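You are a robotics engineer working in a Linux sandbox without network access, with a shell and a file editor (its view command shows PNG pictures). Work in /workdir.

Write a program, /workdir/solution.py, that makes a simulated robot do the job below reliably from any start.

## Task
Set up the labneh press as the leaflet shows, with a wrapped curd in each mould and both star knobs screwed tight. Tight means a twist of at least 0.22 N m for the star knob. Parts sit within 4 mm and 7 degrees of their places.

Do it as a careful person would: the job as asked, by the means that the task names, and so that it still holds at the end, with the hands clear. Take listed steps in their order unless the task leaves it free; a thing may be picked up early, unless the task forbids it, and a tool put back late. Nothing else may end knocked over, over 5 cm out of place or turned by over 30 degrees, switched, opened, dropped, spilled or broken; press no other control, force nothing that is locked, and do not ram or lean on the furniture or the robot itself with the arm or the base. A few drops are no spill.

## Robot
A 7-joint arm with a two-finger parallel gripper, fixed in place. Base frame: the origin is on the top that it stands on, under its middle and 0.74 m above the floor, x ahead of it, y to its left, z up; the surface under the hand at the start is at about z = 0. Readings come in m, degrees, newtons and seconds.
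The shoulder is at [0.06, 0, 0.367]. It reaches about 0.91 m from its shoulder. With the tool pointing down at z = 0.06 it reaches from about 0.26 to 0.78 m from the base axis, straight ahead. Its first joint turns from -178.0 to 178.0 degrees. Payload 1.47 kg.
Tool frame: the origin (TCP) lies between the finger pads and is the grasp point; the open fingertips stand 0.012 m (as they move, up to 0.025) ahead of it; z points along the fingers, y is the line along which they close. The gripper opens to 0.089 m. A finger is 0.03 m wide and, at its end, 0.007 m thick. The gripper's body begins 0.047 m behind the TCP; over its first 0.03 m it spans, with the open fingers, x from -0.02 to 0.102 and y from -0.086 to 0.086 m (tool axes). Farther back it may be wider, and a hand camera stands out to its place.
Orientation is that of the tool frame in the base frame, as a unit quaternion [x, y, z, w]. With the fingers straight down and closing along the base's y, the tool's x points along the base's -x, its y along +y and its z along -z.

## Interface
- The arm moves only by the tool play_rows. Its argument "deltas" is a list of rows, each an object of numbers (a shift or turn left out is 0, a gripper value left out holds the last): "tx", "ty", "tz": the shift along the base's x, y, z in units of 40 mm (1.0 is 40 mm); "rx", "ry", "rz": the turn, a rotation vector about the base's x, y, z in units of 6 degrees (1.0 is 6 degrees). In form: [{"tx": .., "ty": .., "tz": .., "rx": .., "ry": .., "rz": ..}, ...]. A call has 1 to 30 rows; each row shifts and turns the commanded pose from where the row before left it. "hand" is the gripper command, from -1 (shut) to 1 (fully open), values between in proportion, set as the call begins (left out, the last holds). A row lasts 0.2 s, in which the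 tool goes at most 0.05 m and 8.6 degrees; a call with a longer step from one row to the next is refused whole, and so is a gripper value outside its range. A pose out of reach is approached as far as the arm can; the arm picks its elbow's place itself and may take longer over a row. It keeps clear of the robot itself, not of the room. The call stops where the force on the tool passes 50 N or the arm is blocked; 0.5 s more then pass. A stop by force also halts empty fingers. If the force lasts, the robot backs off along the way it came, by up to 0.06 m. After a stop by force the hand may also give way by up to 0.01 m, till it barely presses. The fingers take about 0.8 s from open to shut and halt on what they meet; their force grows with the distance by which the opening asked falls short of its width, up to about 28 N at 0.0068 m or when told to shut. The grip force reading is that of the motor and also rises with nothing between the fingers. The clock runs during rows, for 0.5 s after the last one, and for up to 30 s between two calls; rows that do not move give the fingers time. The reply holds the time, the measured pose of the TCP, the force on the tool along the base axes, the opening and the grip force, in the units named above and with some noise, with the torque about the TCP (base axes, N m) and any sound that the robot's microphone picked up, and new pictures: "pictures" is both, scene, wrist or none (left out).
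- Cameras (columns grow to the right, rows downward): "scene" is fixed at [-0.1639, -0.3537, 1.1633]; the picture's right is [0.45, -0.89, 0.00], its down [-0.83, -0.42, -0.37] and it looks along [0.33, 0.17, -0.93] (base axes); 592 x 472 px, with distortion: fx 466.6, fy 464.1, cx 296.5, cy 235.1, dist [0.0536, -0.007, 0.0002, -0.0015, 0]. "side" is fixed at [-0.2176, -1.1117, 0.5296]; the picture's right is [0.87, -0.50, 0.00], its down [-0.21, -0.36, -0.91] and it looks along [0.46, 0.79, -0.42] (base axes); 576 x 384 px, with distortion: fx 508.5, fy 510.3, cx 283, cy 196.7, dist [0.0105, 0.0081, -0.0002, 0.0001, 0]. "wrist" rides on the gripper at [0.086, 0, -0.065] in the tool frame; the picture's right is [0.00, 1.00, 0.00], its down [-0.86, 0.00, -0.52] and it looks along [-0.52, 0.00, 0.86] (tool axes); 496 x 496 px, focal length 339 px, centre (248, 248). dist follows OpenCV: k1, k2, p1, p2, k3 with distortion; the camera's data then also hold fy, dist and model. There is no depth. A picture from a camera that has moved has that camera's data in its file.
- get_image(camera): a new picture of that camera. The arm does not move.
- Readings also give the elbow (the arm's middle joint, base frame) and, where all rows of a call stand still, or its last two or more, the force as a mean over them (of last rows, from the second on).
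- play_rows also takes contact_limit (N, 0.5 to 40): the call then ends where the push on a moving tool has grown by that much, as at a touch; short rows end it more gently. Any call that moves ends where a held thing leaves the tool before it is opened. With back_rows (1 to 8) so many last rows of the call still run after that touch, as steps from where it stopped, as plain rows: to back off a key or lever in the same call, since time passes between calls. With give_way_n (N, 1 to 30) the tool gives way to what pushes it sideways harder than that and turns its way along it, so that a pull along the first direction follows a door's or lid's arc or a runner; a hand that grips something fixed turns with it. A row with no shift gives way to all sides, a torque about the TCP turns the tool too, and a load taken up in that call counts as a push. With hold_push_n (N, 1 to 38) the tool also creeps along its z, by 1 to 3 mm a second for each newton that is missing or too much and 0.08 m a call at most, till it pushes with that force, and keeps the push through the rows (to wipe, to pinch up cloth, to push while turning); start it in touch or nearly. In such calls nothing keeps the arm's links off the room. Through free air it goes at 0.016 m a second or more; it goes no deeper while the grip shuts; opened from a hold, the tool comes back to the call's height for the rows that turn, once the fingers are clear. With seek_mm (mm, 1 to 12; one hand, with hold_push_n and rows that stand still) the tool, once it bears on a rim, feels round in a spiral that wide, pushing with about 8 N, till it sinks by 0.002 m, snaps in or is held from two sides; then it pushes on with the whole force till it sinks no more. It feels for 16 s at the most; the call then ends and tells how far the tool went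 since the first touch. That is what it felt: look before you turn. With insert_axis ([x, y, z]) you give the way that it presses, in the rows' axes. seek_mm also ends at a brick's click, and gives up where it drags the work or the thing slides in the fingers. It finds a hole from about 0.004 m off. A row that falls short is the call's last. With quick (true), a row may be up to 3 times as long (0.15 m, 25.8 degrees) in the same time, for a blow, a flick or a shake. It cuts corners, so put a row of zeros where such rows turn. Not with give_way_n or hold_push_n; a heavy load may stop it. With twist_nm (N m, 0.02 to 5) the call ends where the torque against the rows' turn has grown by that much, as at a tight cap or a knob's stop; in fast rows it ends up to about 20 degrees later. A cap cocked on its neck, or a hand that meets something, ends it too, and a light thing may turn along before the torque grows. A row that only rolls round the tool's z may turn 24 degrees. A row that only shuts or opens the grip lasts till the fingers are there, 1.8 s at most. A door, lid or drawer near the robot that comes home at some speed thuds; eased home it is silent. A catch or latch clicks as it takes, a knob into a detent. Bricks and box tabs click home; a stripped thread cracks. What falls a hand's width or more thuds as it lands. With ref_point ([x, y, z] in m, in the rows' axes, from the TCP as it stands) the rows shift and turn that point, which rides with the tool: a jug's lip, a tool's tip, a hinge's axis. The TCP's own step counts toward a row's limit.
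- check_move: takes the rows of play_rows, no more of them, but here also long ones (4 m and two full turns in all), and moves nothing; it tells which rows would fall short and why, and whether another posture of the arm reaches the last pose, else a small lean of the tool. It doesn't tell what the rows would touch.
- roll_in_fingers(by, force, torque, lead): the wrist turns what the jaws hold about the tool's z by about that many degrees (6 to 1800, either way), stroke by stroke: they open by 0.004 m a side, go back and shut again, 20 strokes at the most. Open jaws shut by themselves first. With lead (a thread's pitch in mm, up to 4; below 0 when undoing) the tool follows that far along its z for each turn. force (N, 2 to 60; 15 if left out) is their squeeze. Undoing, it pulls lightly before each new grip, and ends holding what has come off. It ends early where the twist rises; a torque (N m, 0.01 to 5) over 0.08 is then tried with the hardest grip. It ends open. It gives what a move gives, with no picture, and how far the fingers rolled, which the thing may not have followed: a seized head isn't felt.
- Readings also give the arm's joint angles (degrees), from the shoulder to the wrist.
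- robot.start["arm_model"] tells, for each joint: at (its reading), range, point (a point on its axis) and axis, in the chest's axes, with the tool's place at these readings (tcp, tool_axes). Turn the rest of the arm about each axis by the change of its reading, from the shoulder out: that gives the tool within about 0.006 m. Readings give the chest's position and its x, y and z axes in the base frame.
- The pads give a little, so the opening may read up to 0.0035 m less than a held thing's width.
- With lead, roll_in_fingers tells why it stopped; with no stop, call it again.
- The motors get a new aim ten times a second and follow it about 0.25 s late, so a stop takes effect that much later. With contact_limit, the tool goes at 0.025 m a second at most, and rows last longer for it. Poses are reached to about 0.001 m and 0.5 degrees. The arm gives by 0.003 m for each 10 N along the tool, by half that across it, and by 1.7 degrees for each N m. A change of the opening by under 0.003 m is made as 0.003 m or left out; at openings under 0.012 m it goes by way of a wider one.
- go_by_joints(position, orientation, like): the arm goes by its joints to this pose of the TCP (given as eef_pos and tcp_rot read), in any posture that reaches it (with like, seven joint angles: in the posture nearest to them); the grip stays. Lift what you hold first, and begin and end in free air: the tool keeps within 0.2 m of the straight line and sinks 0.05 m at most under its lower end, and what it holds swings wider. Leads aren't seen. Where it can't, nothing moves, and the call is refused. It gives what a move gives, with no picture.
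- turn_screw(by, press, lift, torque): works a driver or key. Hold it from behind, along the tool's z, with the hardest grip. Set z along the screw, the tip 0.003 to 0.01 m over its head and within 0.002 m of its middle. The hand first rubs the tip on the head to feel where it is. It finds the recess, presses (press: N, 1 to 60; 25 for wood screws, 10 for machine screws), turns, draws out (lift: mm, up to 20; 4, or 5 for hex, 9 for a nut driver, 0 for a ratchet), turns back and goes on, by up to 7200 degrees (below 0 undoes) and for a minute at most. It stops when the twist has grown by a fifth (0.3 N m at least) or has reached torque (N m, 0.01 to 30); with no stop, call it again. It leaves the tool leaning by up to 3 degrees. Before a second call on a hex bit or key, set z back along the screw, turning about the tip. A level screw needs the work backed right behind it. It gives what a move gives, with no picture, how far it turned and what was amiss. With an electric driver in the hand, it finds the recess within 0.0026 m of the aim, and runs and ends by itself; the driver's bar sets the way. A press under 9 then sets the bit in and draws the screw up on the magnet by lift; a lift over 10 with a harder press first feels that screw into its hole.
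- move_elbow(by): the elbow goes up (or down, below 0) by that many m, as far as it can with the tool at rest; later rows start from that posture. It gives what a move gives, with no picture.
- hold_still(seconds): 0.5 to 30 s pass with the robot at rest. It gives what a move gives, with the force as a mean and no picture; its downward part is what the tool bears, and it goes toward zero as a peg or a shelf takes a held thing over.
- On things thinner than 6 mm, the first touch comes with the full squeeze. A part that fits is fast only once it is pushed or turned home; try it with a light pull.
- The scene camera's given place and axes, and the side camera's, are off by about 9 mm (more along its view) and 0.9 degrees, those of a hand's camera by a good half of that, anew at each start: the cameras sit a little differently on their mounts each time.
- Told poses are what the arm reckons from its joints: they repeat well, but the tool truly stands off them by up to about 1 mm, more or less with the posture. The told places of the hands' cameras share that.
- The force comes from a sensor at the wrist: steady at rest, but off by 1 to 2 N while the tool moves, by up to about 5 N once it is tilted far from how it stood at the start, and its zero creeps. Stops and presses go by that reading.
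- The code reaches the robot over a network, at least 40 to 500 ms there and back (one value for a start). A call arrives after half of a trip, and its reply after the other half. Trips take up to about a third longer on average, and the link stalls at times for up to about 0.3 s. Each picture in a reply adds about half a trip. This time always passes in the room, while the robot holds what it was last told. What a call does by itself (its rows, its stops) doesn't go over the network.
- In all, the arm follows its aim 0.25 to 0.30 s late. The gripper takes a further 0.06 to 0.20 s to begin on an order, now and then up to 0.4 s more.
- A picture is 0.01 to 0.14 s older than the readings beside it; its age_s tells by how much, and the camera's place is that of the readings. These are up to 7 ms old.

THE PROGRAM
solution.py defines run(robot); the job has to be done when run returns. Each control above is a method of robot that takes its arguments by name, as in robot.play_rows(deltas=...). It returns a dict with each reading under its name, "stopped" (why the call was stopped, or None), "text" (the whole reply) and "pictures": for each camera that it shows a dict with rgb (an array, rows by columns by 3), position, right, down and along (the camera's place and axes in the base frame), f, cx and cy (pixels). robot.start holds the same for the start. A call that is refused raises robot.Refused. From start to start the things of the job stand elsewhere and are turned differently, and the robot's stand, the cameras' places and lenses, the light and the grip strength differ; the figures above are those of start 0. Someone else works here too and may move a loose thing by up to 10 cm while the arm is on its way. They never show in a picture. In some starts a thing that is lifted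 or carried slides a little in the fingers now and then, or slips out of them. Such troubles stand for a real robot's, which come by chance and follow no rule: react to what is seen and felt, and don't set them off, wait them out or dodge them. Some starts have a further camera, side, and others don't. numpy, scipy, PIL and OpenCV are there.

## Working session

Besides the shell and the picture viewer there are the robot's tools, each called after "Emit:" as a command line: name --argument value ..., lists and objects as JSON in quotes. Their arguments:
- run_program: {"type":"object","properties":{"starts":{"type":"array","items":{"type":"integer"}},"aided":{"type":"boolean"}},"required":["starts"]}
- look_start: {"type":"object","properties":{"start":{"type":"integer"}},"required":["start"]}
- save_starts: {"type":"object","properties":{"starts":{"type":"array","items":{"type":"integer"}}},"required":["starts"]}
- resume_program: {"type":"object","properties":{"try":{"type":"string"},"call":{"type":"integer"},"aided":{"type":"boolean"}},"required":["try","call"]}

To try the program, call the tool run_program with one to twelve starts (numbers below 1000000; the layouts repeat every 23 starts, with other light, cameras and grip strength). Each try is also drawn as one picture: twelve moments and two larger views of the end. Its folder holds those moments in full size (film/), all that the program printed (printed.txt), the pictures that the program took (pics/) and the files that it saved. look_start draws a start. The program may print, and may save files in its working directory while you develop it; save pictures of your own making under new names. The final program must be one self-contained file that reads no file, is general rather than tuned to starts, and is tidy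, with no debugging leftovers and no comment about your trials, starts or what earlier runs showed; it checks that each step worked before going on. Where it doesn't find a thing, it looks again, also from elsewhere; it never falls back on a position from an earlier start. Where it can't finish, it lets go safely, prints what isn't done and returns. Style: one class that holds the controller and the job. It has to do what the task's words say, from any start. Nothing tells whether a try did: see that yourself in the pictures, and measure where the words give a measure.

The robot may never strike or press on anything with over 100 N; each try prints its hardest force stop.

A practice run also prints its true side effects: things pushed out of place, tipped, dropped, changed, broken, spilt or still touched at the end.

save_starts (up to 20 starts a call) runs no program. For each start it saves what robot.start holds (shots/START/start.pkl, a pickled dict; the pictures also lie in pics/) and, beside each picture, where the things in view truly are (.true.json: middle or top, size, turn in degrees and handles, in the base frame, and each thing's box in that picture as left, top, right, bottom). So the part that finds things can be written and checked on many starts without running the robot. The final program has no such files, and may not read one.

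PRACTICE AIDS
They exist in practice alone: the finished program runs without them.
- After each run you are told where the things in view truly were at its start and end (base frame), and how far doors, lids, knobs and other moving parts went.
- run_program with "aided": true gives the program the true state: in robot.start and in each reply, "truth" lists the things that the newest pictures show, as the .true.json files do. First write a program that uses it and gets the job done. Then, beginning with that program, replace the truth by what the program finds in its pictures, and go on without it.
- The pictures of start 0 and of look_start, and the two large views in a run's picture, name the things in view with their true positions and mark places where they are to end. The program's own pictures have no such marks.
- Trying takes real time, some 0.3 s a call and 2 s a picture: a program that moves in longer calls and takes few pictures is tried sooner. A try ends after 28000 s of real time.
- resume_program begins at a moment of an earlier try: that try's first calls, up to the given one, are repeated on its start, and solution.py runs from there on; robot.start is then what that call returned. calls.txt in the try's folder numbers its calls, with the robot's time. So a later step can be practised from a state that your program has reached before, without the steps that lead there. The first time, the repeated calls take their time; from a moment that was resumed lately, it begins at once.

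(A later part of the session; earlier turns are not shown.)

View /workdir/runs/040_start233/film.png

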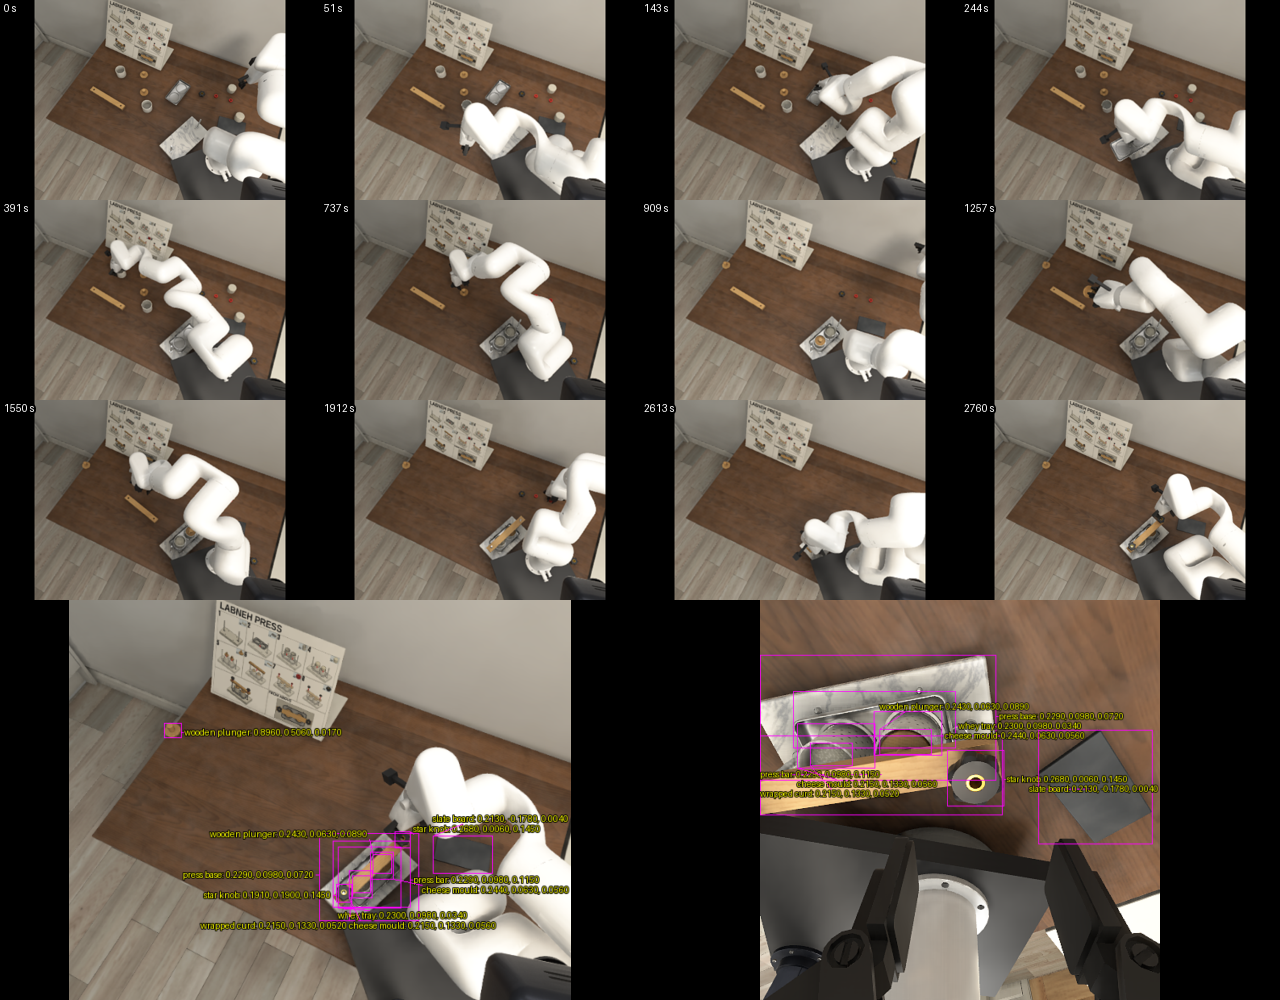

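```bash
cd /workdir && cmp solution.py old/final2.py && echo same && wc -l solution.py p*.py && cat p4_job.py
```

```text
same
  1615 solution.py
   284 p1_geo.py
   421 p2_see.py
   253 p3_move.py
   681 p4_job.py
  3254 total
    # ------------------------------------------------------------------ looking round

    def scan(self, poses, count=None):
        """Pictures from those of these poses that can be reached."""
        return list(islice((self.look() for pose in poses if self.travel(pose)), count))

    def overview(self, turn):
        """Pictures of the whole table, from stands that are swung round by this much."""
        return self.scan(from_polar(np.add(key, (0, turn, 0, 0, 0, 0))) for key in SURVEY)

    def look_round(self, point, reach):
        """Up to three pictures of a point from different sides."""
        if self.contorted() and not self.held:
            self.take_posture(0, to_polar(frame(point))[1])
        stands = ((0, -30), (-70, 0), (70, 0), (0, 10), (-50, -30), (50, -30), (-40, 20), (40, 20), (0, -50))
        return self.scan((self.eye_pose(point, reach, spin, inward) for spin, inward in stands), 3)

    def survey(self):
        """Looks over the table, calibrates the camera on the press base and finds the things."""
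        self.travel(from_polar((0.38, to_polar(self.tool)[1], 0.36, 0, 0, 0)))
        views = []
        for turn in (0, 20, -20):
            views += self.overview(turn)
            self.learn_wood(views)
            self.find_table(views)
            for kind in ("leaflet", "base"):
                self.take_stock([kind], views, slack=0.016)
            if len(self.things) == 2:
                break
        else:
            raise Failure("the press base or the leaflet is not to be seen")
        self.base = self.all_of("base")[0]
        self.find_walls()
        close = self.calibrate(views)
        for thing in self.things:
            thing.pose = self.measure(thing, close if thing is self.base else views)[0]
        self.take_stock(COUNTS, views + close)

    def find_walls(self):
        """Keeps the hand from the wall behind the leaflet and from what stands beside the table."""
        middle, size, yaw = cv2.minAreaRect(self.table)
        for quarter in range(4):
            side = frame((*middle, 0), (0, 0, yaw + 90 * quarter))
            wall = side[:2, 0] @ self.all_of("leaflet")[0].pose[:2, 1] > 0.7
            edge = size[quarter % 2] / 2 + (0 if wall else 0.05)
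            self.room.append(solid(apply(side, block((edge, edge + 1), (-2, 2), (-0.1, 2 if wall else 0.15)))))

    def calibrate(self, views):
        """Fits the camera's place on the hand to pictures of the press base from all round."""
        base, level = self.base, (0.005, 0.005, 0, 0, 0, 3)
        stands = ((0, -30), (-55, 0), (-125, -8), (-90, -20), (0, 0), (55, 0), (125, -8), (90, -20),
                  (100, 25), (50, 20), (0, 20), (-50, 20), (-100, 25), (-130, 35), (130, 35))
        middle = apply(base.pose, (0, 0, SLAB_TOP))
        poses = [self.eye_pose(middle, 0.33, *stand) for stand in stands]
        close = self.scan((pose for pose in poses if to_polar(pose)[0] > 0.24), 8)
        base.pose = self.fit(base, base.pose, views + close, level, reaches=(12, 9, 6, 4), calibrate=True)[0]
        base.pose, support = self.fit(base, base.pose, close, level, calibrate=True)
        log("calibrated", len(close), round(support, 2))
        if len(close) < 3 or support < 0.4:
            raise Failure("the camera could not be calibrated on the press base")
        return close

    def study(self, thing):
        """Measures a thing that may lean on another or have fallen over. Returns whether it is there."""
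        views = self.look_round(apply(thing.pose, (0, 0, thing.form.height / 2)), 0.26)
        for other in self.neighbours(thing, thing.pose) if thing.troubles else ():
            if other.kind in PARTS and not other.placed:  # it may have been knocked aside
                pose, quality = self.measure(other, views, 0.024)
                other.pose = pose if quality > 0.45 else other.pose
        believed, results = thing.pose, [self.measure_askew(thing, views)]
        if 0.08 < results[0][1] < 0.45:
            thing.pose = results[0][0]
            results.append(self.measure_askew(thing, views))
        pose, thing.quality = max(results, key=lambda result: result[1])
        self.note("study", thing, pose, views, thing.quality)
        thing.pose, thing.unsure = (pose, False) if thing.quality > 0.3 else (believed, thing.unsure)
        return thing.quality > 0.3

    def candidates(self, kind, lost):
        """Things that may be a missing one: round where it was lost, all over the table, or on top of others."""
        if lost:
            if lost.pose[2, 3] > 0.02:
                yield new_thing(kind, lost.pose)
            place = lost.pose[:3, 3] * [1, 1, 0]
            yield from self.detect([kind], self.look_round(place, 0.36), middle=place, span=0.25)[:3]
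        yield from self.detect([kind], self.overview(0))[:3]
        if lost:
            hosts = [other for other in self.things if not other.placed and other.kind != "leaflet"]
            for host in sorted(hosts, key=lambda other: distance(other.pose, lost.pose) - 2 * other.form.radius)[:4]:
                yield self.detect_on(host, lost, self.look_round(apply(host.pose, (0, 0, 0.03)), 0.33))
        for turn in (20, -20):
            yield from self.detect([kind], self.overview(turn))[:3]

    def search(self, kind, lost=None):
        """Finds a missing thing and adds it to the known ones. One on top of others has to show more clearly."""
        self.set_gap(OPEN)
        found = []
        for thing in self.candidates(kind, lost):
            self.note("candidate", thing, q=thing.quality)
            thing.troubles = 1
            if thing.quality > 0.04 and self.study(thing):
                found.append(thing)
                thing.quality -= 0.15 * (apply(thing.pose, thing.form.corners)[:, 2].min() > 0.015)
                if thing.quality > 0.4:
                    break
        if not found:
            raise Failure(f"a {kind} is not to be seen")
        self.things.append(max(found, key=lambda thing: thing.quality))
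        return self.things[-1]

    def find_press(self):
        """Measures the press base anew, and shifts all that is on it along. Returns whether it was seen."""
        before = self.base.pose
        views = self.look_round(apply(before, (0, 0, SLAB_TOP)), 0.38)
        parts = [(thing, np.linalg.inv(before) @ thing.pose) for thing in self.things if thing.placed]
        measured = []
        for pose in [before, *self.blobs("base", views, before[:3, 3], 0.3)[:2]]:
            self.base.pose = pose @ frame(turn=(0, 0, 180 * (pose[:3, 0] @ before[:3, 0] < 0)))
            measured.append(self.measure(self.base, views, 0.016))
        pose, quality = max(measured, key=lambda result: result[1])
        self.note("press", self.base, pose, views, quality)
        self.base.pose = pose if quality > 0.25 else before
        for thing, on_base in parts:
            thing.pose = self.base.pose @ on_base
        return quality > 0.25

    # ------------------------------------------------------------------ picking up

    @staticmethod
    def grasps(kind, lean, cant=0):
        """The tool's poses that hold a part, in its frame, leaning about the line of closing and canted across it."""
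        part = PARTS[kind]
        heel = 0.011 * np.clip(lean / 24, -1, 1)
        tip = part.tip + np.sin(np.radians(np.abs([lean, cant]))) @ (0.015 - abs(heel), part.width / 2 + 0.01)
        return [frame(turn=(0, 0, yaw)) @ frame((part.spot[0], y, tip)) @ DOWN @ frame(turn=(cant, lean, 0))
                @ frame((heel, 0, -tip_lead(part.width)))
                for yaw, y in product(part.yaws, {part.spot[1], -part.spot[1]})]

    def waist_grasps(self, thing):
        """The tool's poses that hold a fallen part by its waist, with the fingertips off the table, in its frame."""
        height, width = PARTS[thing.kind].waist
        reach = frame((0, 0, 0.007 - tip_lead(width)))
        if thing.kind == "bar":
            on_edge = frame((0, 0, height), (-90 * np.sign(thing.pose[2, 1]), 0, 0)) @ frame((0, 0, 0.006))
            return [on_edge @ frame(turn=(0, 0, yaw)) @ DOWN @ reach for yaw in (0, 180)]
        upturned, grasps = tilt_of(thing.pose) > 165, []
        x, y = thing.pose[:2, 0 if upturned else 2]
        waist = frame(apply(thing.pose, (0, 0, height)), (0, 0, np.degrees(np.arctan2(y, x))))
        for roll, yaw, lean in product(ROLLS if upturned else (0, 22, -22), (0, 180), LEANS):
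            rolled = thing.pose @ frame(turn=(0, 0, roll)) @ np.linalg.inv(thing.pose)
            tool = rolled @ waist @ frame(turn=(0, 0, yaw)) @ DOWN @ frame(turn=(0, lean, 0)) @ reach
            tool = tool @ frame((np.sign(lean) * np.clip(0.002 - self.lowest(tool, width), 0, 0.011), 0, 0))
            lift = np.clip(0.002 - self.lowest(tool, width), 0, 0.005)
            grasps.append(np.linalg.inv(thing.pose) @ shifted(tool, (0, 0, lift)))
        return grasps

    @staticmethod
    def rough_grasps(thing):
        """The tool's poses straight down round a small part however it lies, in its frame, and their width."""
        corners, width = apply(thing.pose, thing.form.corners), 2 * thing.form.radius
        low, middle = corners.min(0), (corners.min(0) + corners.max(0)) / 2
        heights = (0.7 * low[2] + 0.3 * middle[2], middle[2])
        tools = [frame((*middle[:2], z), (0, 0, yaw)) @ DOWN @ frame((x, 0, -tip_lead(width)))
                 for z, yaw, x in product(heights, ALL_ROUND, (-0.008, 0, 0.008))]
        return [np.linalg.inv(thing.pose) @ tool for tool in tools], width

    @staticmethod
    def righting(thing, in_hand):
        """The tool's turn from straight down that sets a held part most nearly upright, and the tilt then left."""
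        if abs(in_hand[1, 2]) > 0.5:  # a bar that is held on edge only has to topple
            return (45 * (thing.kind == "bar"), 0, 0), 45
        lean = np.degrees(np.arctan2(in_hand[0, 2], -in_hand[2, 2]))
        lean = wrap(lean - np.mean(LEAN_RANGE), 180 if thing.form.reversible else 360) + np.mean(LEAN_RANGE)
        left = abs(lean - np.clip(lean, *LEAN_RANGE))
        return (0, np.clip(lean, *LEAN_RANGE) * (left < 100), 0), left

    def sequel(self, thing, grasp):
        """How awkward a grasp makes what follows it: setting the part upright, or the tray on the press."""
        if thing.kind == "tray":
            seats = [self.base.pose @ frame((0, 0, SLAB_TOP), (0, 0, yaw)) for yaw in (0, 180)]
            return min(3, *(self.strain(seat @ grasp) for seat in seats))
        turn, left = self.righting(thing, np.linalg.inv(grasp))
        return left / 5 + max(0, turn[1] - 55) / 7

    def grasp_options(self, thing, grasps, width, rough=False):
        """The best of these grasps that have room; those like one that did not get down count for less."""
        options, back = [], frame((0, 0, -0.06))
        for grasp in grasps:
            tool = thing.pose @ grasp
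            if self.strain(tool) < np.inf and self.lowest(tool, width) > 0.001:
                gap = width + PARTS[thing.kind].spare
                room = min(self.clearance(pose, gap, skip=thing) for pose in (tool, tool @ back))
                if room > 0.0015:
                    cost = self.strain(tool) + (400 * tool[2, 3] if rough else self.sequel(thing, grasp))
                    cost += 2 * sum(distance(tool, missed) < 0.02 and np.linalg.norm(turn_between(tool, missed)) < 35
                                    for missed in self.missed)
                    options.append(SimpleNamespace(cost=cost - 100 * min(room, 0.02), pose=tool @ back, further=[tool],
                                                   grasp=grasp, width=width, rough=rough))
        return self.best(options, 5)

    def approach(self, thing):
        """Brings the open hand over a part and measures it from there. Returns the chosen option.

        A part that lies too near to others for a proper grasp gets a rough one, to be moved into the open.
        """
        part = PARTS[thing.kind]
        for _ in range(4):
            options = []
            if tilt_of(thing.pose) < 50:
                for lean in (0, 12, -12, 24, -24, 36, -36):
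                    options += self.grasp_options(thing, self.grasps(thing.kind, lean), part.width)
                for cant in (12, -12, 20, -20) if thing.kind == "bar" else ():
                    options += self.grasp_options(thing, self.grasps("bar", 0, cant), part.width)
            if tilt_of(thing.pose) > (40 if thing.kind == "bar" else 20) and part.waist:
                options += self.grasp_options(thing, self.waist_grasps(thing), part.waist[1])
            if not options and not thing.form.long:
                options = self.grasp_options(thing, *self.rough_grasps(thing), rough=True)
            option = self.travel_to_one(options, f"the {thing.kind}")
            self.set_gap(option.width + part.spare)
            before, view = thing.pose, self.look()
            pose, quality = self.measure(thing, [view], 0.012)
            self.note("hover", thing, pose, [view], quality)
            if quality < (0.1 if thing.troubles else 0.25):
                raise Trouble(f"the {thing.kind} is not where it was")
            if quality > 0.25:
                thing.pose = self.open_end(thing, pose, view) if thing.kind == "mould" else pose
            if distance(before, thing.pose) < 0.008 and np.linalg.norm(turn_between(before, thing.pose)) < 12:
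                return option
        raise Trouble(f"the {thing.kind} does not lie still")

    def pick(self, thing):
        """Takes a part and lifts it. Returns whether it is held straight."""
        if thing.unsure or any(self.overlaps(thing, slate, 0.01) for slate in self.all_of("slate")):
            self.study(thing)
        if thing.unsure:
            raise Trouble(f"the {thing.kind} has not stayed where it was put")
        option = self.approach(thing)
        grasp, width, tool = option.grasp, option.width, thing.pose @ option.grasp
        self.move(tool @ frame((0, 0, -0.055)))
        stopped = self.move(tool, 0.005, contact_limit=6)
        if distance(self.tool, tool) > (0.003 if stopped else 0.007):
            self.missed.append(tool)
            raise Trouble(f"the fingers do not get down to the {thing.kind}")
        thing.in_hand = np.linalg.inv(grasp)
        thing.in_hand[[0, 2], 3] = (np.linalg.inv(self.tool) @ thing.pose)[[0, 2], 3]
        self.grip(thing)
        view, straight = self.look(), tilt_of(grasp @ DOWN) < 1 and tilt_of(thing.pose) < 4 and not option.rough
        if straight and thing.kind in ("tray", "mould", "bar"):
            self.trim_camera(view)
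        seen, thing.clarity = self.see_held(view, thing.in_hand)
        self.note("held", thing, view.tool @ seen, [view], thing.clarity)
        log("   bias", ((seen - thing.in_hand)[:3, 3] * 1000).round(2), turn_between(thing.in_hand, seen).round(2))
< truncated lines 261-394 >
...=(0, 0, yaw)) @ DOWN @ frame(turn=turn)
            middle = apply(tool @ thing.in_hand, (0, 0, thing.form.height / 2))
            low = min(self.lowest(tool, self.gap, thing),
                      *(self.lowest(tool, gap) - 0.002 for gap in (self.gap, self.loose_gap())))
            goals.append(shifted(tool @ thing.in_hand, spot - (*middle[:2], low)))
        return self.places(goals, 0.02, thing)

    def set_down(self):
        """Stands the held part on a free piece of the table, as upright as the hand can."""
        thing = self.held
        with suppress(Trouble):
            self.check_hold(self.look())
        turn = self.righting(thing, thing.in_hand)[0]
        goal = self.carry(next(filter(None, (self.free_places(np.minimum(turn, most)) for most in (90, 55, 45))), []))
        tool = goal @ np.linalg.inv(thing.in_hand)
        self.move(shifted(tool, (0, 0, 0 if turn[0] else -0.008)), 0.003, contact_limit=4)
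        thing.pose, thing.unsure = goal, thing.troubles > 0 or tilt_of(goal) > 5
        self.let_go()
        self.move(shifted(self.tool, 0.06 * (np.eye(3)[2] - tool[2, 1] * tool[:3, 1])))

    def lower(self, tool, part):
        """Lowers the held part till it bears on something. Returns whether the tool has then reached this pose."""
        def left():
            return (self.tool - tool)[2, 3]

        free, play = self.reply["force"][2], part.play
        self.move(shifted(tool, (0, 0, 0 if part.drop else -0.008)), 0.003, contact_limit=5)
        log("   contact", ((self.tool - tool)[:3, 3] * 1000).round(2))
        # A part that only scrapes ends that move too, so the rest is done in steps that are felt at rest.
        for z in np.arange(left() - 0.002, -0.002, -0.002):
            if left() < play / 2 or self.reply["force"][2] - free > 3:
                break
            self.move(shifted(tool, (0, 0, z)))
        log("   stepped", ((self.tool - tool)[:3, 3] * 1000).round(2), round(self.reply["force"][2] - free, 1))
        if not part.drop and not self.gripping():
            raise Trouble(f"the {self.held.kind} has slipped from the fingers")
        if not part.drop and left() > play:
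            stopped = self.play([{}] * 3, hold_push_n=6, seek_mm=4, insert_axis=[0, 0, -1])["stopped"]
            log("   seek", ((self.tool - tool)[:3, 3] * 1000).round(2))
            if "sank" in (stopped or ""):
                play = max(play, 0.003)
        return -part.rise - 0.002 < left() < play

    def check_host(self, host, view):
        """Measures the thing that the held part is to go on, from the posture that will put it there."""
        spread = (0.0008, 0.0008, 0.0005, 0, 0, 0.3 * bool(host.form.period))
        pose, support = self.fit(host, host.pose, [view], spread, others=self.neighbours(host, host.pose))
        self.note("host", host, pose, [view], support)
        log("   host change", ((pose - host.pose)[:3, 3] * 1000).round(2), round(support, 2))
        if support > 0.4:
            host.pose = pose
        return support > 0.3

    def seat(self, host, place):
        """Puts the held part at this place on its host."""
        thing, doubted = self.held, False
        part = PARTS[thing.kind]
        rise, yaws = part.rise - part.drop, (0, 180) if thing.form.period == 180 else ALL_ROUND
        for _ in range(5):
            goals = [host.pose @ frame(np.add(place, (0, 0, part.drop)), (0, 0, yaw)) for yaw in yaws]
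            on_host = np.linalg.inv(host.pose) @ self.carry(self.places(goals, rise))
            view = self.look()
            if self.check_hold(view):
                if thing.kind == "tray":
                    raise Trouble("the tray hangs from the fingertips")
                continue
            if self.check_host(host, view) or doubted:
                tool = host.pose @ on_host @ np.linalg.inv(thing.in_hand)
                self.aim(shifted(tool, (0, 0, rise + 0.004)))
                seated = self.lower(tool, part)
                if not seated:
                    stuck = self.move(shifted(tool, (0, 0, rise + 0.02)), 0.0025, contact_limit=12)
                    seated = stuck and thing.kind == "knob"  # it has taken hold of its thread
                if seated:
                    thing.pose, thing.placed = host.pose @ on_host @ frame((0, 0, -part.drop)), True
                    self.let_go()
                    self.move(shifted(self.tool, (0, 0, rise + 0.03)))
                    return
            if not self.find_press():
                break
            doubted = True
        raise Trouble(f"the {thing.kind} does not go into its place")

    @staticmethod
    def sits(thing, goal):
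        """Whether a part is in its place; a knob may be on its way down its rod."""
        part, offset = PARTS[thing.kind], (thing.pose - goal) @ (0, 0, thing.form.height, 1)
        swerve = wrap(yaw_of(thing.pose) - yaw_of(goal), 180) * (thing.form.period == 180)
        return (np.hypot(*offset[:2]) < part.stray and -0.013 < offset[2] < max(part.play, 0.0025)
                and abs(swerve) < 4 and tilt_of(thing.pose) < part.slant)

    def check_place(self, thing, goal):
        """Looks whether a part that was let go sits in its place; the tray could ride on a pin."""
        view, believed = self.look(), thing.pose
        thing.pose, quality = self.measure(thing, [view], 0.004)
        self.note("placed", thing, thing.pose, [view], quality)
        log("   placed change", ((thing.pose - goal)[:3, 3] * 1000).round(2))
        if quality < 0.2 or not self.sits(thing, goal):
            thing.pose, views = believed, self.look_round(apply(goal, (0, 0, thing.form.height)), 0.22)
            thing.pose, quality = self.measure(thing, views, 0.004)
            self.note("placed2", thing, thing.pose, views, quality)
        if thing.kind == "tray":
            self.study(thing)
        if quality < 0.15 or not self.sits(thing, goal):
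            raise Trouble(f"the {thing.kind} does not sit in its place")

    @staticmethod
    def settle(thing, goal):
        """Takes a part as placed: level, and but for a knob, at its seat's height."""
        x, y, top = apply(thing.pose, (0, 0, thing.form.height))
        z = top - thing.form.height if thing.kind == "knob" else goal[2, 3]
        thing.pose, thing.placed = frame((x, y, z), (0, 0, yaw_of(thing.pose))), True

    # ------------------------------------------------------------------ the knobs

    def reach_knob(self, knob):
        """Brings the open hand over a knob, at the end of a stroke that has room.

        Returns the stroke's length and the spin at which it begins.
        """
        options = []
        self.set_gap(PARTS["knob"].width + PARTS["knob"].spare)
        strokes = (180, 120, 60) if to_polar(knob.pose)[0] > 0.245 else (120, 60)  # long ones swing a folded arm
        for stroke, grasp in product(strokes, self.grasps("knob", 0)):
            tools = [knob.pose @ frame(turn=(0, 0, turn)) @ grasp for turn in range(0, stroke + 1, 30)]
            cost = max(map(self.strain, tools)) - stroke / 90
            if cost < np.inf and min(self.clearance(tool, self.gap, skip=knob) for tool in tools) > 0.003:
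                options.append(SimpleNamespace(cost=cost, pose=shifted(tools[0], (0, 0, 0.03)), stroke=stroke,
                                               further=[shifted(tool, (0, 0, -0.015)) for tool in tools]))
        option = self.travel_to_one(self.best(options, 18), "a knob", knob.cramped)
        return option.stroke, to_polar(option.further[-1])[3]

    def wind_back(self, knob, spin):
        """Rolls the open hand back to this spin, and measures the knob from both ends of that roll."""
        views, back = [self.look()], spin - to_polar(self.tool)[3]
        count, steps = int(abs(back) / 20) + 1, np.linspace(-0.005, 0.005, 11)
        self.play([self.row((0, 0, 0), -self.tool[:3, 2] * back / count)] * count + [{}] * 2)
        views.append(self.look())
        pose = self.sweep(knob, knob.pose, views, (steps, steps, steps, [0], [0], range(-30, 30, 10)))[0]
        pose, quality = self.rate(knob, pose, views, (0.002, 0.002, 0.002, 0, 0, 5), ())
        self.note("knob", knob, pose, views, quality)
        if quality < 0.25:
            raise Trouble("a knob is not on its rod")
        knob.pose = pose
        knob.seat = knob.seat or KNOB_Z + np.clip(pose[2, 3] - KNOB_ON_Z, -0.003, 0.003)

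    def turn_knob(self, knob, degrees, short=-np.inf):
        """Screws a knob down by up to this much, but to this far short of its seat. Returns whether it came tight."""
        (stroke, spin), opening = self.reach_knob(knob), self.gap
        for index in range(degrees // stroke):
            self.wind_back(knob, spin)
            left = (knob.pose[2, 3] - knob.seat - short) / PITCH * 360
            if left < stroke / 2:
                break
            tool = min((knob.pose @ grasp for grasp in self.grasps("knob", 0)),
                       key=lambda pose: np.linalg.norm(turn_between(self.tool, pose)))
            if index == 0 and self.move(tool, 0.005, contact_limit=6):
                raise Trouble("the fingers met something at a knob")
            self.aim(tool)
            try:
                reply = self.read(self.robot.roll_in_fingers(by=stroke, force=25, torque=TWIST, lead=PITCH * 1000))
            except self.robot.Refused as refusal:
                reply = {"stopped": f"refused: {refusal}"}
            self.set_gap(opening)
            rolled, stopped = reply.get("fingers rolled", 0), reply["stopped"] or ""
            drift = (self.tool - tool)[:2, 3]
            knob.pose = shifted(knob.pose, (*drift, -PITCH * rolled / 360)) @ frame(turn=(0, 0, -rolled))
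            if "twist" in stopped:
                return True
            if stopped or rolled < 6 or np.hypot(*drift) > 0.003:
                knob.cramped += 1
                break
        return False

    def run_down(self, knob):
        """Screws a knob down till it is just above its collar; further down it would tip the bar."""
        for _ in range(4):
            tight = self.turn_knob(knob, 3240, 0.0015)
            if knob.pose[2, 3] - knob.seat < (0.0045 if tight else 0.0021):
                return
        raise Failure("a knob does not go down its rod")

    def tighten(self, knobs):
        """Turns the knobs by turns till both are tight, and the first still is."""
        firm = 0
        for knob in islice(cycle(knobs), 20):
            try:
                firm = firm + 1 if self.turn_knob(knob, 360) else 0
            except Trouble as trouble:
                log("TROUBLE", trouble)
                firm = 0
                self.draw_clear()
                self.find_press()
            if firm == 3:
                return
        raise Failure("the knobs do not come tight")

    # ------------------------------------------------------------------ the job

    def fetch(self, thing):
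        """Picks a part up; one that comes up leaning is stood upright and taken again."""
        for _ in range(6):
            if self.pick(thing):
                return
            self.set_down()
        raise Trouble(f"the {thing.kind} does not stand upright")

    def recover(self, thing, goal):
        """Sets a part down if it is still held, and else finds it again. Returns the part."""
        thing.troubles += 1
        by_press = np.hypot(*(self.tool - self.base.pose)[:2, 3]) < 0.25
        self.play([{}] * 4)
        kept = self.held and self.gripping()
        if self.held and not kept:
            pose = self.tool @ thing.in_hand
            thing.pose = goal if np.hypot(*(pose - goal)[:2, 3]) < 0.01 else shifted(pose, (0, 0, -pose[2, 3]))
            self.let_go()
        self.draw_clear()
        if kept:
            self.set_down()
        if by_press:
            self.find_press()
        if kept:
            return thing
        self.things = [other for other in self.things if other is not thing]
        return self.search(thing.kind, thing)

    def choose(self, kind, goal):
        """The loose part to go on with: one that has fallen into its place or onto others, else the least trouble."""
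        loose = [thing for thing in self.all_of(kind) if not thing.placed] or [self.search(kind)]
        return min(loose, key=lambda one: (not self.sits(one, goal), one.troubles - 3 * (one.pose[2, 3] > 0.02)))

    def install(self, kind, host, place):
        """Fetches a part of this kind and seats it on its host, trying anew where that goes wrong."""
        def goal():
            return host.pose @ frame(place)

        thing = None
        for attempt in range(10):
            try:
                if thing:
                    self.recover(thing, goal()).troubles = attempt
                thing = self.choose(kind, goal())
                if not self.sits(thing, goal()):
                    self.fetch(thing)
                    self.seat(host, place)
                    self.check_place(thing, goal())
                self.settle(thing, goal())
                if kind == "knob":
                    self.run_down(thing)
                return thing
            except Trouble as trouble:
                log("TROUBLE", trouble)
                reason = trouble
        raise Failure(str(reason))

    def assemble(self):
        """The leaflet's steps, in their order."""
        self.survey()
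        for thing in self.things:
            self.note("found", thing, q=thing.quality)
        tray = self.install("tray", self.base, (0, 0, SLAB_TOP))
        moulds = [self.install("mould", tray, (x, 0, FLOOR)) for x in (-SEAT_X, SEAT_X)]
        for mould in moulds:
            self.install("curd", mould, (0, 0, FLOOR))
        for mould in moulds:
            self.install("plunger", mould, (0, 0, FLOOR + SHAPES["curd"].height))
        self.install("bar", self.base, (0, 0, BAR_Z))
        for x in (-ROD_X, ROD_X):
            self.install("collar", self.base, (x, 0, COLLAR_Z))
        self.tighten([self.install("knob", self.base, (x, 0, KNOB_ON_Z)) for x in (-ROD_X, ROD_X)][::-1])

    def withdraw(self):
        """Puts down what is still held and takes the hand clear."""
        with suppress(Trouble):
            if self.held and self.gripping():
                self.draw_clear()
                self.set_down()
        with suppress(Trouble):
            if self.held:
                self.move(shifted(self.tool, (0, 0, -self.tool[2, 3])), 0.004, contact_limit=4)
                self.let_go()
            self.draw_clear()
            self.move(shifted(self.tool, (0, 0, 0.05)))

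    def run(self):
        try:
            self.assemble()
        except (Trouble, Failure) as failure:
            missing = [kind for kind in PARTS if sum(thing.placed for thing in self.all_of(kind)) < COUNTS[kind]]
            print(f"Stopped because {failure}. Not done:", ", ".join([*missing, "tightening the knobs"]))
        self.withdraw()


def run(robot):
    LabnehPress(robot).run()
```

View /tmp/sheet_040_start233.png

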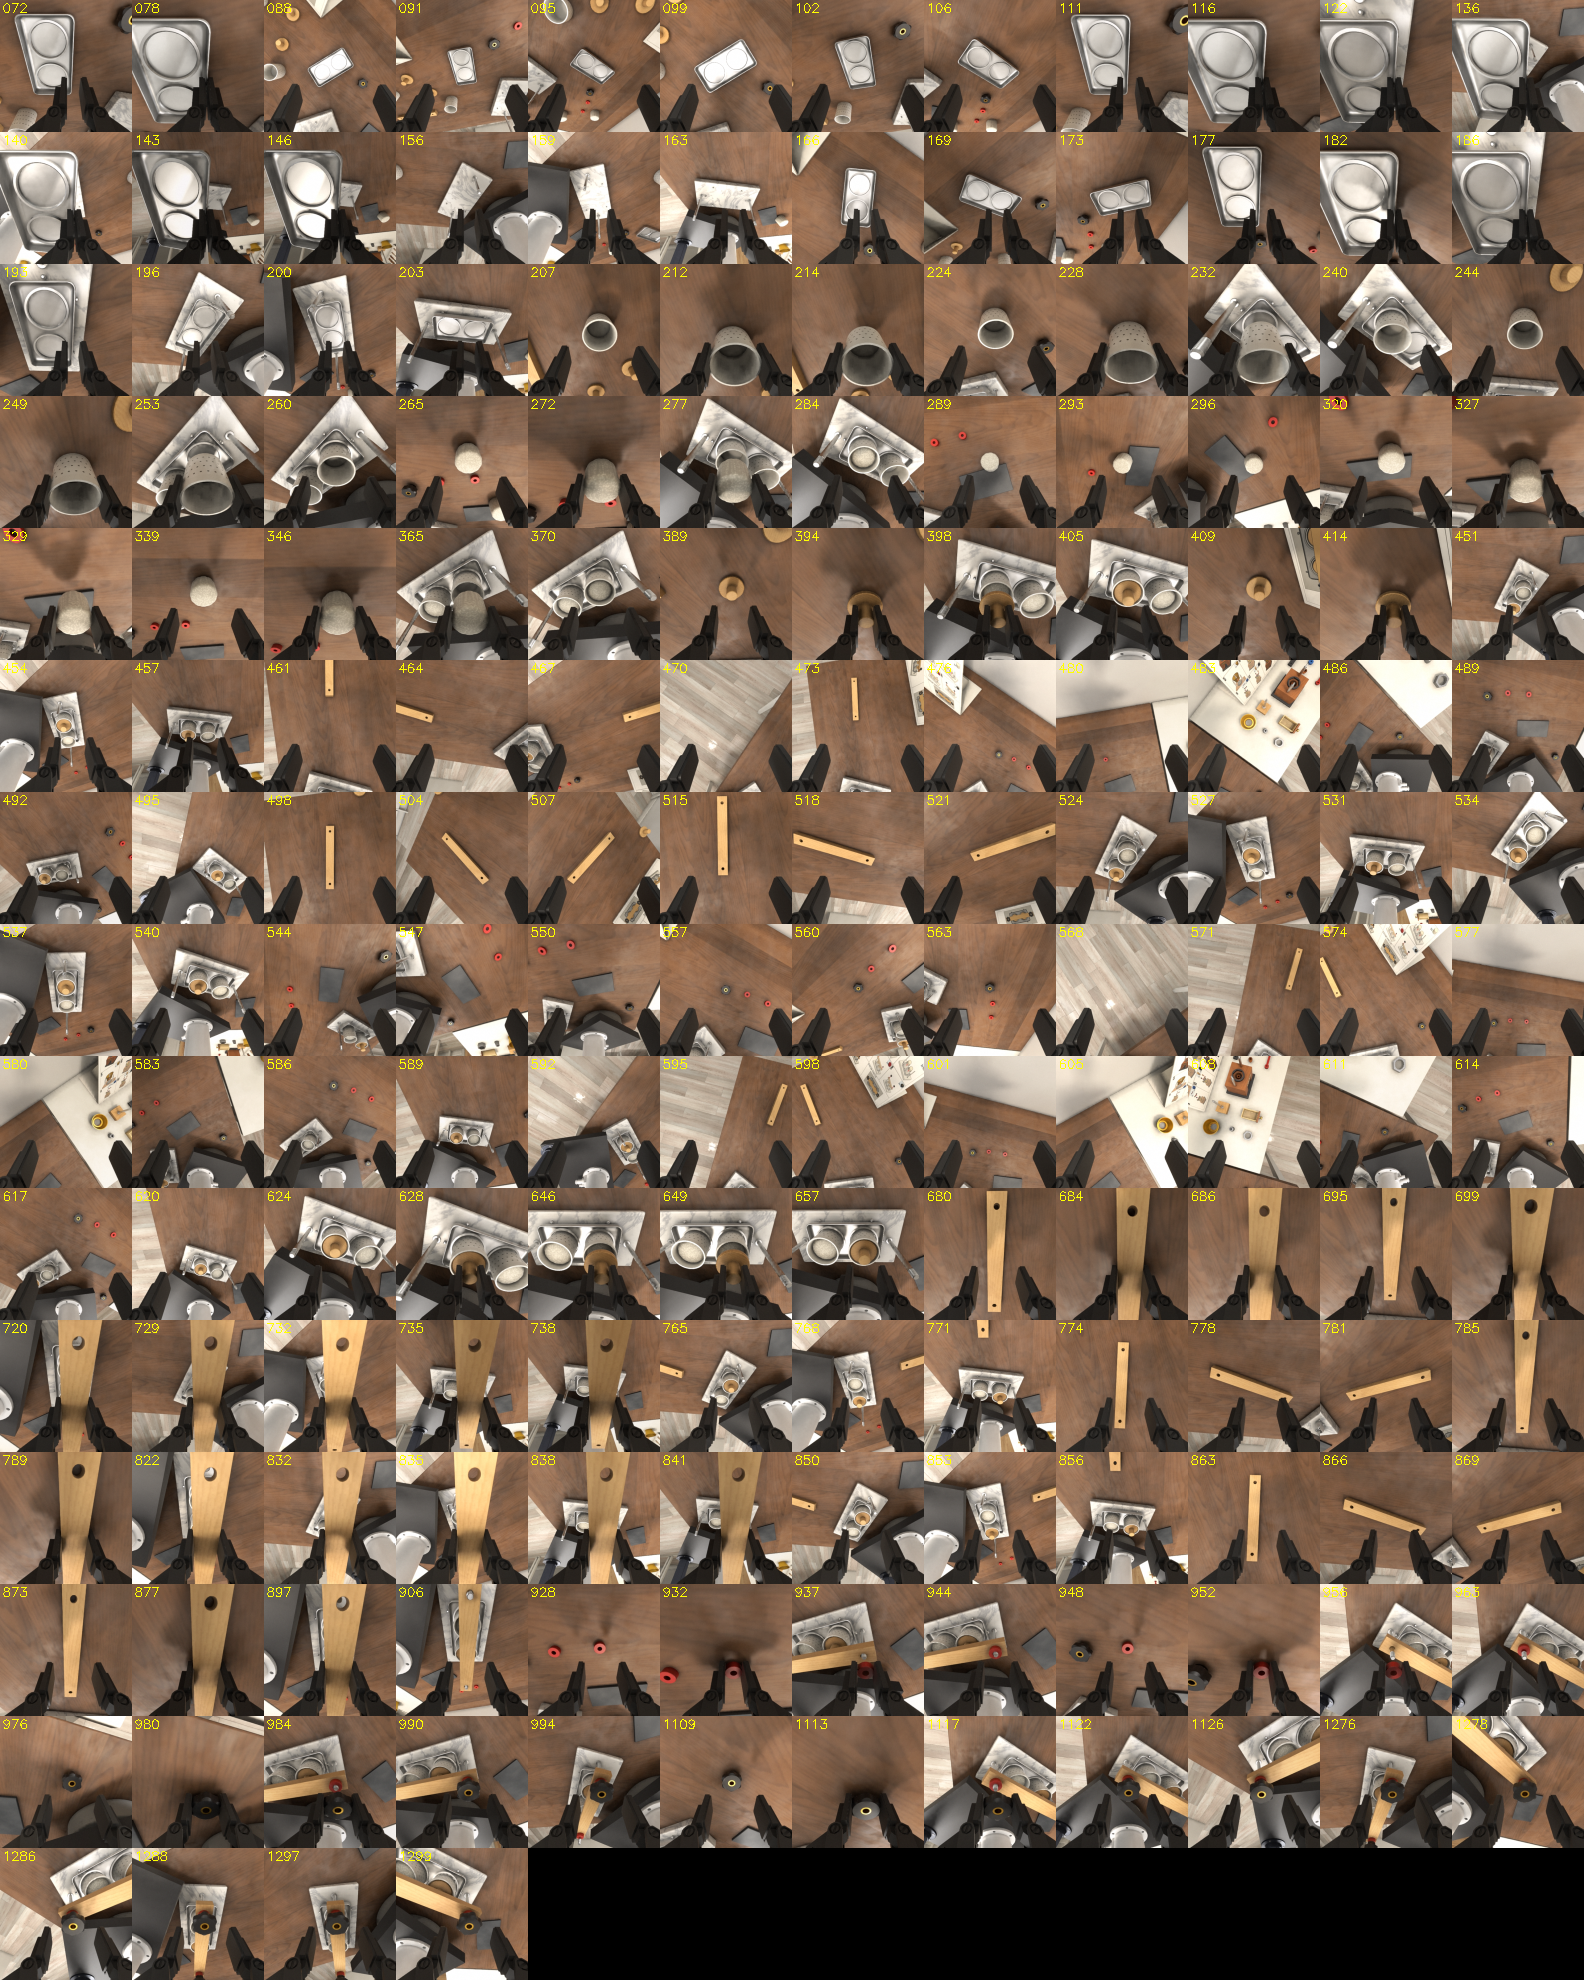

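```bash
cd /workdir && for r in 039 040; do for d in runs/${r}_start*; do echo "$d $(stat -c '%y' $d/calls.txt | cut -c12-19) first_pic $(ls -tr $d/pics | head -1 | xargs -I{} stat -c '%y' $d/pics/{} | cut -c12-19) calls $(wc -l < $d/calls.txt)"; done; done; grep -n "def detect" -A42 p2_see.py | head -130; cat off.py | head -70; cat build.sh
```

```text
runs/039_start231 00:00:00 first_pic 00:00:00 calls 861
runs/039_start232 00:00:00 first_pic 00:00:00 calls 716
runs/039_start235 00:00:00 first_pic 00:00:00 calls 565
runs/039_start238 00:00:00 first_pic 00:00:00 calls 574
runs/039_start240 00:00:00 first_pic 00:00:00 calls 568
runs/039_start242 00:00:00 first_pic 00:00:00 calls 611
runs/039_start246 00:00:00 first_pic 00:00:00 calls 1194
runs/039_start247 00:00:00 first_pic 00:00:00 calls 790
runs/039_start248 00:00:00 first_pic 00:00:00 calls 622
runs/039_start250 00:00:00 first_pic 00:00:00 calls 668
runs/039_start251 00:00:00 first_pic 00:00:00 calls 650
runs/039_start263 00:00:00 first_pic 00:00:00 calls 658
runs/040_start230 00:00:00 first_pic 00:00:00 calls 657
runs/040_start233 00:00:00 first_pic 00:00:00 calls 1234
runs/040_start234 00:00:00 first_pic 00:00:00 calls 688
runs/040_start236 00:00:00 first_pic 00:00:00 calls 655
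runs/040_start237 00:00:00 first_pic 00:00:00 calls 645
runs/040_start239 00:00:00 first_pic 00:00:00 calls 626
runs/040_start241 00:00:00 first_pic 00:00:00 calls 688
runs/040_start243 00:00:00 first_pic 00:00:00 calls 588
runs/040_start244 00:00:00 first_pic 00:00:00 calls 704
runs/040_start245 00:00:00 first_pic 00:00:00 calls 589
runs/040_start249 00:00:00 first_pic 00:00:00 calls 568
runs/040_start252 00:00:00 first_pic 00:00:00 calls 628
364:    def detect(self, kinds, views, middle=(0.3, 0), span=0.9, slack=0.008):
365-        """Things of these kinds that the views show standing on the table, the surest first."""
366-        found = []
367-        for kind in kinds:
368-            things = (new_thing(kind, pose) for pose in self.blobs(kind, views, middle, span))
369-            for thing in islice((thing for thing in things if not self.taken(thing)), 16):
370-                if kind == "leaflet" and thing.pose[:2, 1] @ thing.pose[:2, 3] < 0:
371-                    thing.pose = thing.pose @ frame(turn=(0, 0, 180))
372-                thing.pose, thing.quality = self.measure(thing, views, 0.024 if kind == "leaflet" else slack)
373-                found.append(thing)
374-        return sorted(found, key=lambda thing: -thing.quality)
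375-
376-    def unexplained(self, view, colours):
377-        """The view with only those edges that border on these colours and belong to no known thing."""
378-        keep = cv2.dilate(np.isin(view.aloft, colours).astype(np.uint8), np.ones((5, 5), np.uint8))
379-        for thing in self.things:
380-            points = self.outline(thing, thing.pose, view, self.neighbours(thing, thing.pose))[0]
381-            for pixel in self.project(view, apply(thing.pose, points)).round().astype(int):
382-                cv2.circle(keep, pixel.tolist(), 2, 0, -1)
383-        return SimpleNamespace(**{**vars(view), "tensor": view.tensor * keep[..., None]})
384-
385:    def detect_on(self, host, lost, views):
386-        """What the views show of a lost thing on top of another, against which its colour may not stand out."""
387-        thing, tile = new_thing(lost.kind, lost.pose), 0.06
388-        edges, swept = [self.unexplained(view, thing.form.colours) for view in views], []
389-        low, high = host.form.solids[0].corners.min(0), host.form.solids[0].corners.max(0)
390-        xs, ys = (tile * (np.arange(count) - (count - 1) / 2) for count in np.ceil((high - low)[:2] / tile - 0.3))
391-        middles = apply(host.pose, block(xs, ys, np.arange(high[2] + tile / 2, host.form.height + 0.04, tile)[:2]))
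392-        for middle, swerve in product(middles, (-7, 0, 7) if thing.form.long else (0,)):
393-            thing.pose = frame(turn=(0, 0, swerve)) @ lost.pose
394-            swept += self.tumble(thing, middle, edges, np.linspace(-tile / 2, tile / 2, 13), 22)
395-        thing.pose, thing.quality = self.best_fit(thing, swept, views, 40)
396-        return thing
397-
398-    @staticmethod
399-    def overlaps(first, second, margin=0.0):
400-        """Whether either thing's middle lies over the other, or with a margin, whether they come that near."""
401-        def depth(over, under):
402-            footprint = cv2.convexHull(apply(under.pose, under.form.corners)[:, :2].astype(np.float32))
403-            inside = cv2.pointPolygonTest(footprint, tuple(map(float, over.pose[:2, 3])), True)
404-            return inside + (margin and margin + min(over.form.radius, 0.03))
405-        return max(depth(first, second), depth(second, first)) > 0
406-
407-    def taken(self, thing):
408-        """Whether a thing would stand where a known one does; all but dark things may lie on the slate."""
409-        pairs = [sorted((thing, other), key=lambda one: one.kind == "slate") for other in self.things]
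410-        return any(self.overlaps(upper, lower) for upper, lower in pairs
411-                   if lower.kind != "slate" or DARK in upper.form.colours)
412-
413-    def all_of(self, kind):
414-        return [thing for thing in self.things if thing.kind == kind]
415-
416-    def take_stock(self, kinds, views, **where):
417-        """Adds what the views show of these kinds to the known things."""
418-        for thing in self.detect([kind for kind in kinds if len(self.all_of(kind)) < COUNTS[kind]], views, **where):
419-            if thing.quality > 0.2 and len(self.all_of(thing.kind)) < COUNTS[thing.kind] and not self.taken(thing):
420-                self.things.append(thing)
421-
"""Offline replay of a final-build run's survey pictures."""
import glob, json, sys, pickle, numpy as np, cv2
from types import SimpleNamespace
src = ''.join(open(f).read() for f in ('p1_geo.py', 'p2_see.py', 'p3_move.py', 'p4_job.py'))
def log(*a): pass
exec(src)
np.set_printoptions(precision=3, suppress=True, linewidth=170)
START = pickle.load(open('shots/0/start.pkl', 'rb'))
def pictures(run):
    fs = sorted(glob.glob(f'runs/{run}/pics/*_wrist.png'), key=lambda f: int(f.split('/')[-1].split('_')[0]))[1:]
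    for f in fs:
        j = json.load(open(f[:-4] + '.json')); j['rgb'] = cv2.imread(f)[..., ::-1].copy(); j['n'] = int(f.split('/')[-1].split('_')[0])
        T = np.c_[j['right'], j['down'], j['along']] @ CAMERA[:3, :3].T
        j['tcp'] = np.array(j['position']) - T @ CAMERA[:3, 3]
        yield j
class Off(LabnehPress):
    def __init__(s, run):
        super().__init__(SimpleNamespace(start=START)); s.pics = list(pictures(run)); s.at = 0
    def note(s, *a, **k): pass
    def take(s, n):
        out = []
        for p in s.pics[s.at:s.at + n]:
            v = s.digest(p, p['tcp'], 0.0888); v.n = p['n']; out.append(v)
        s.at += n
        return out
    def travel(s, *a): return True
    def overview(s, turn): return s.take(9)
    def scan(s, poses, count=None): s.close = s.take(count); return s.close
    def take_stock(s, kinds, views, **k): s.views = views; return super().take_stock(kinds, views, **k)
#!/bin/bash
# usage: build.sh [extra files appended after the final program]; with none, the debug lines are stripped
cd /workdir
if [ $# -eq 0 ]; then python3 strip.py > solution.py; else cat p1_geo.py p2_see.py p3_move.py p4_job.py "$@" > solution.py; fi
python3 -m py_compile solution.py
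```

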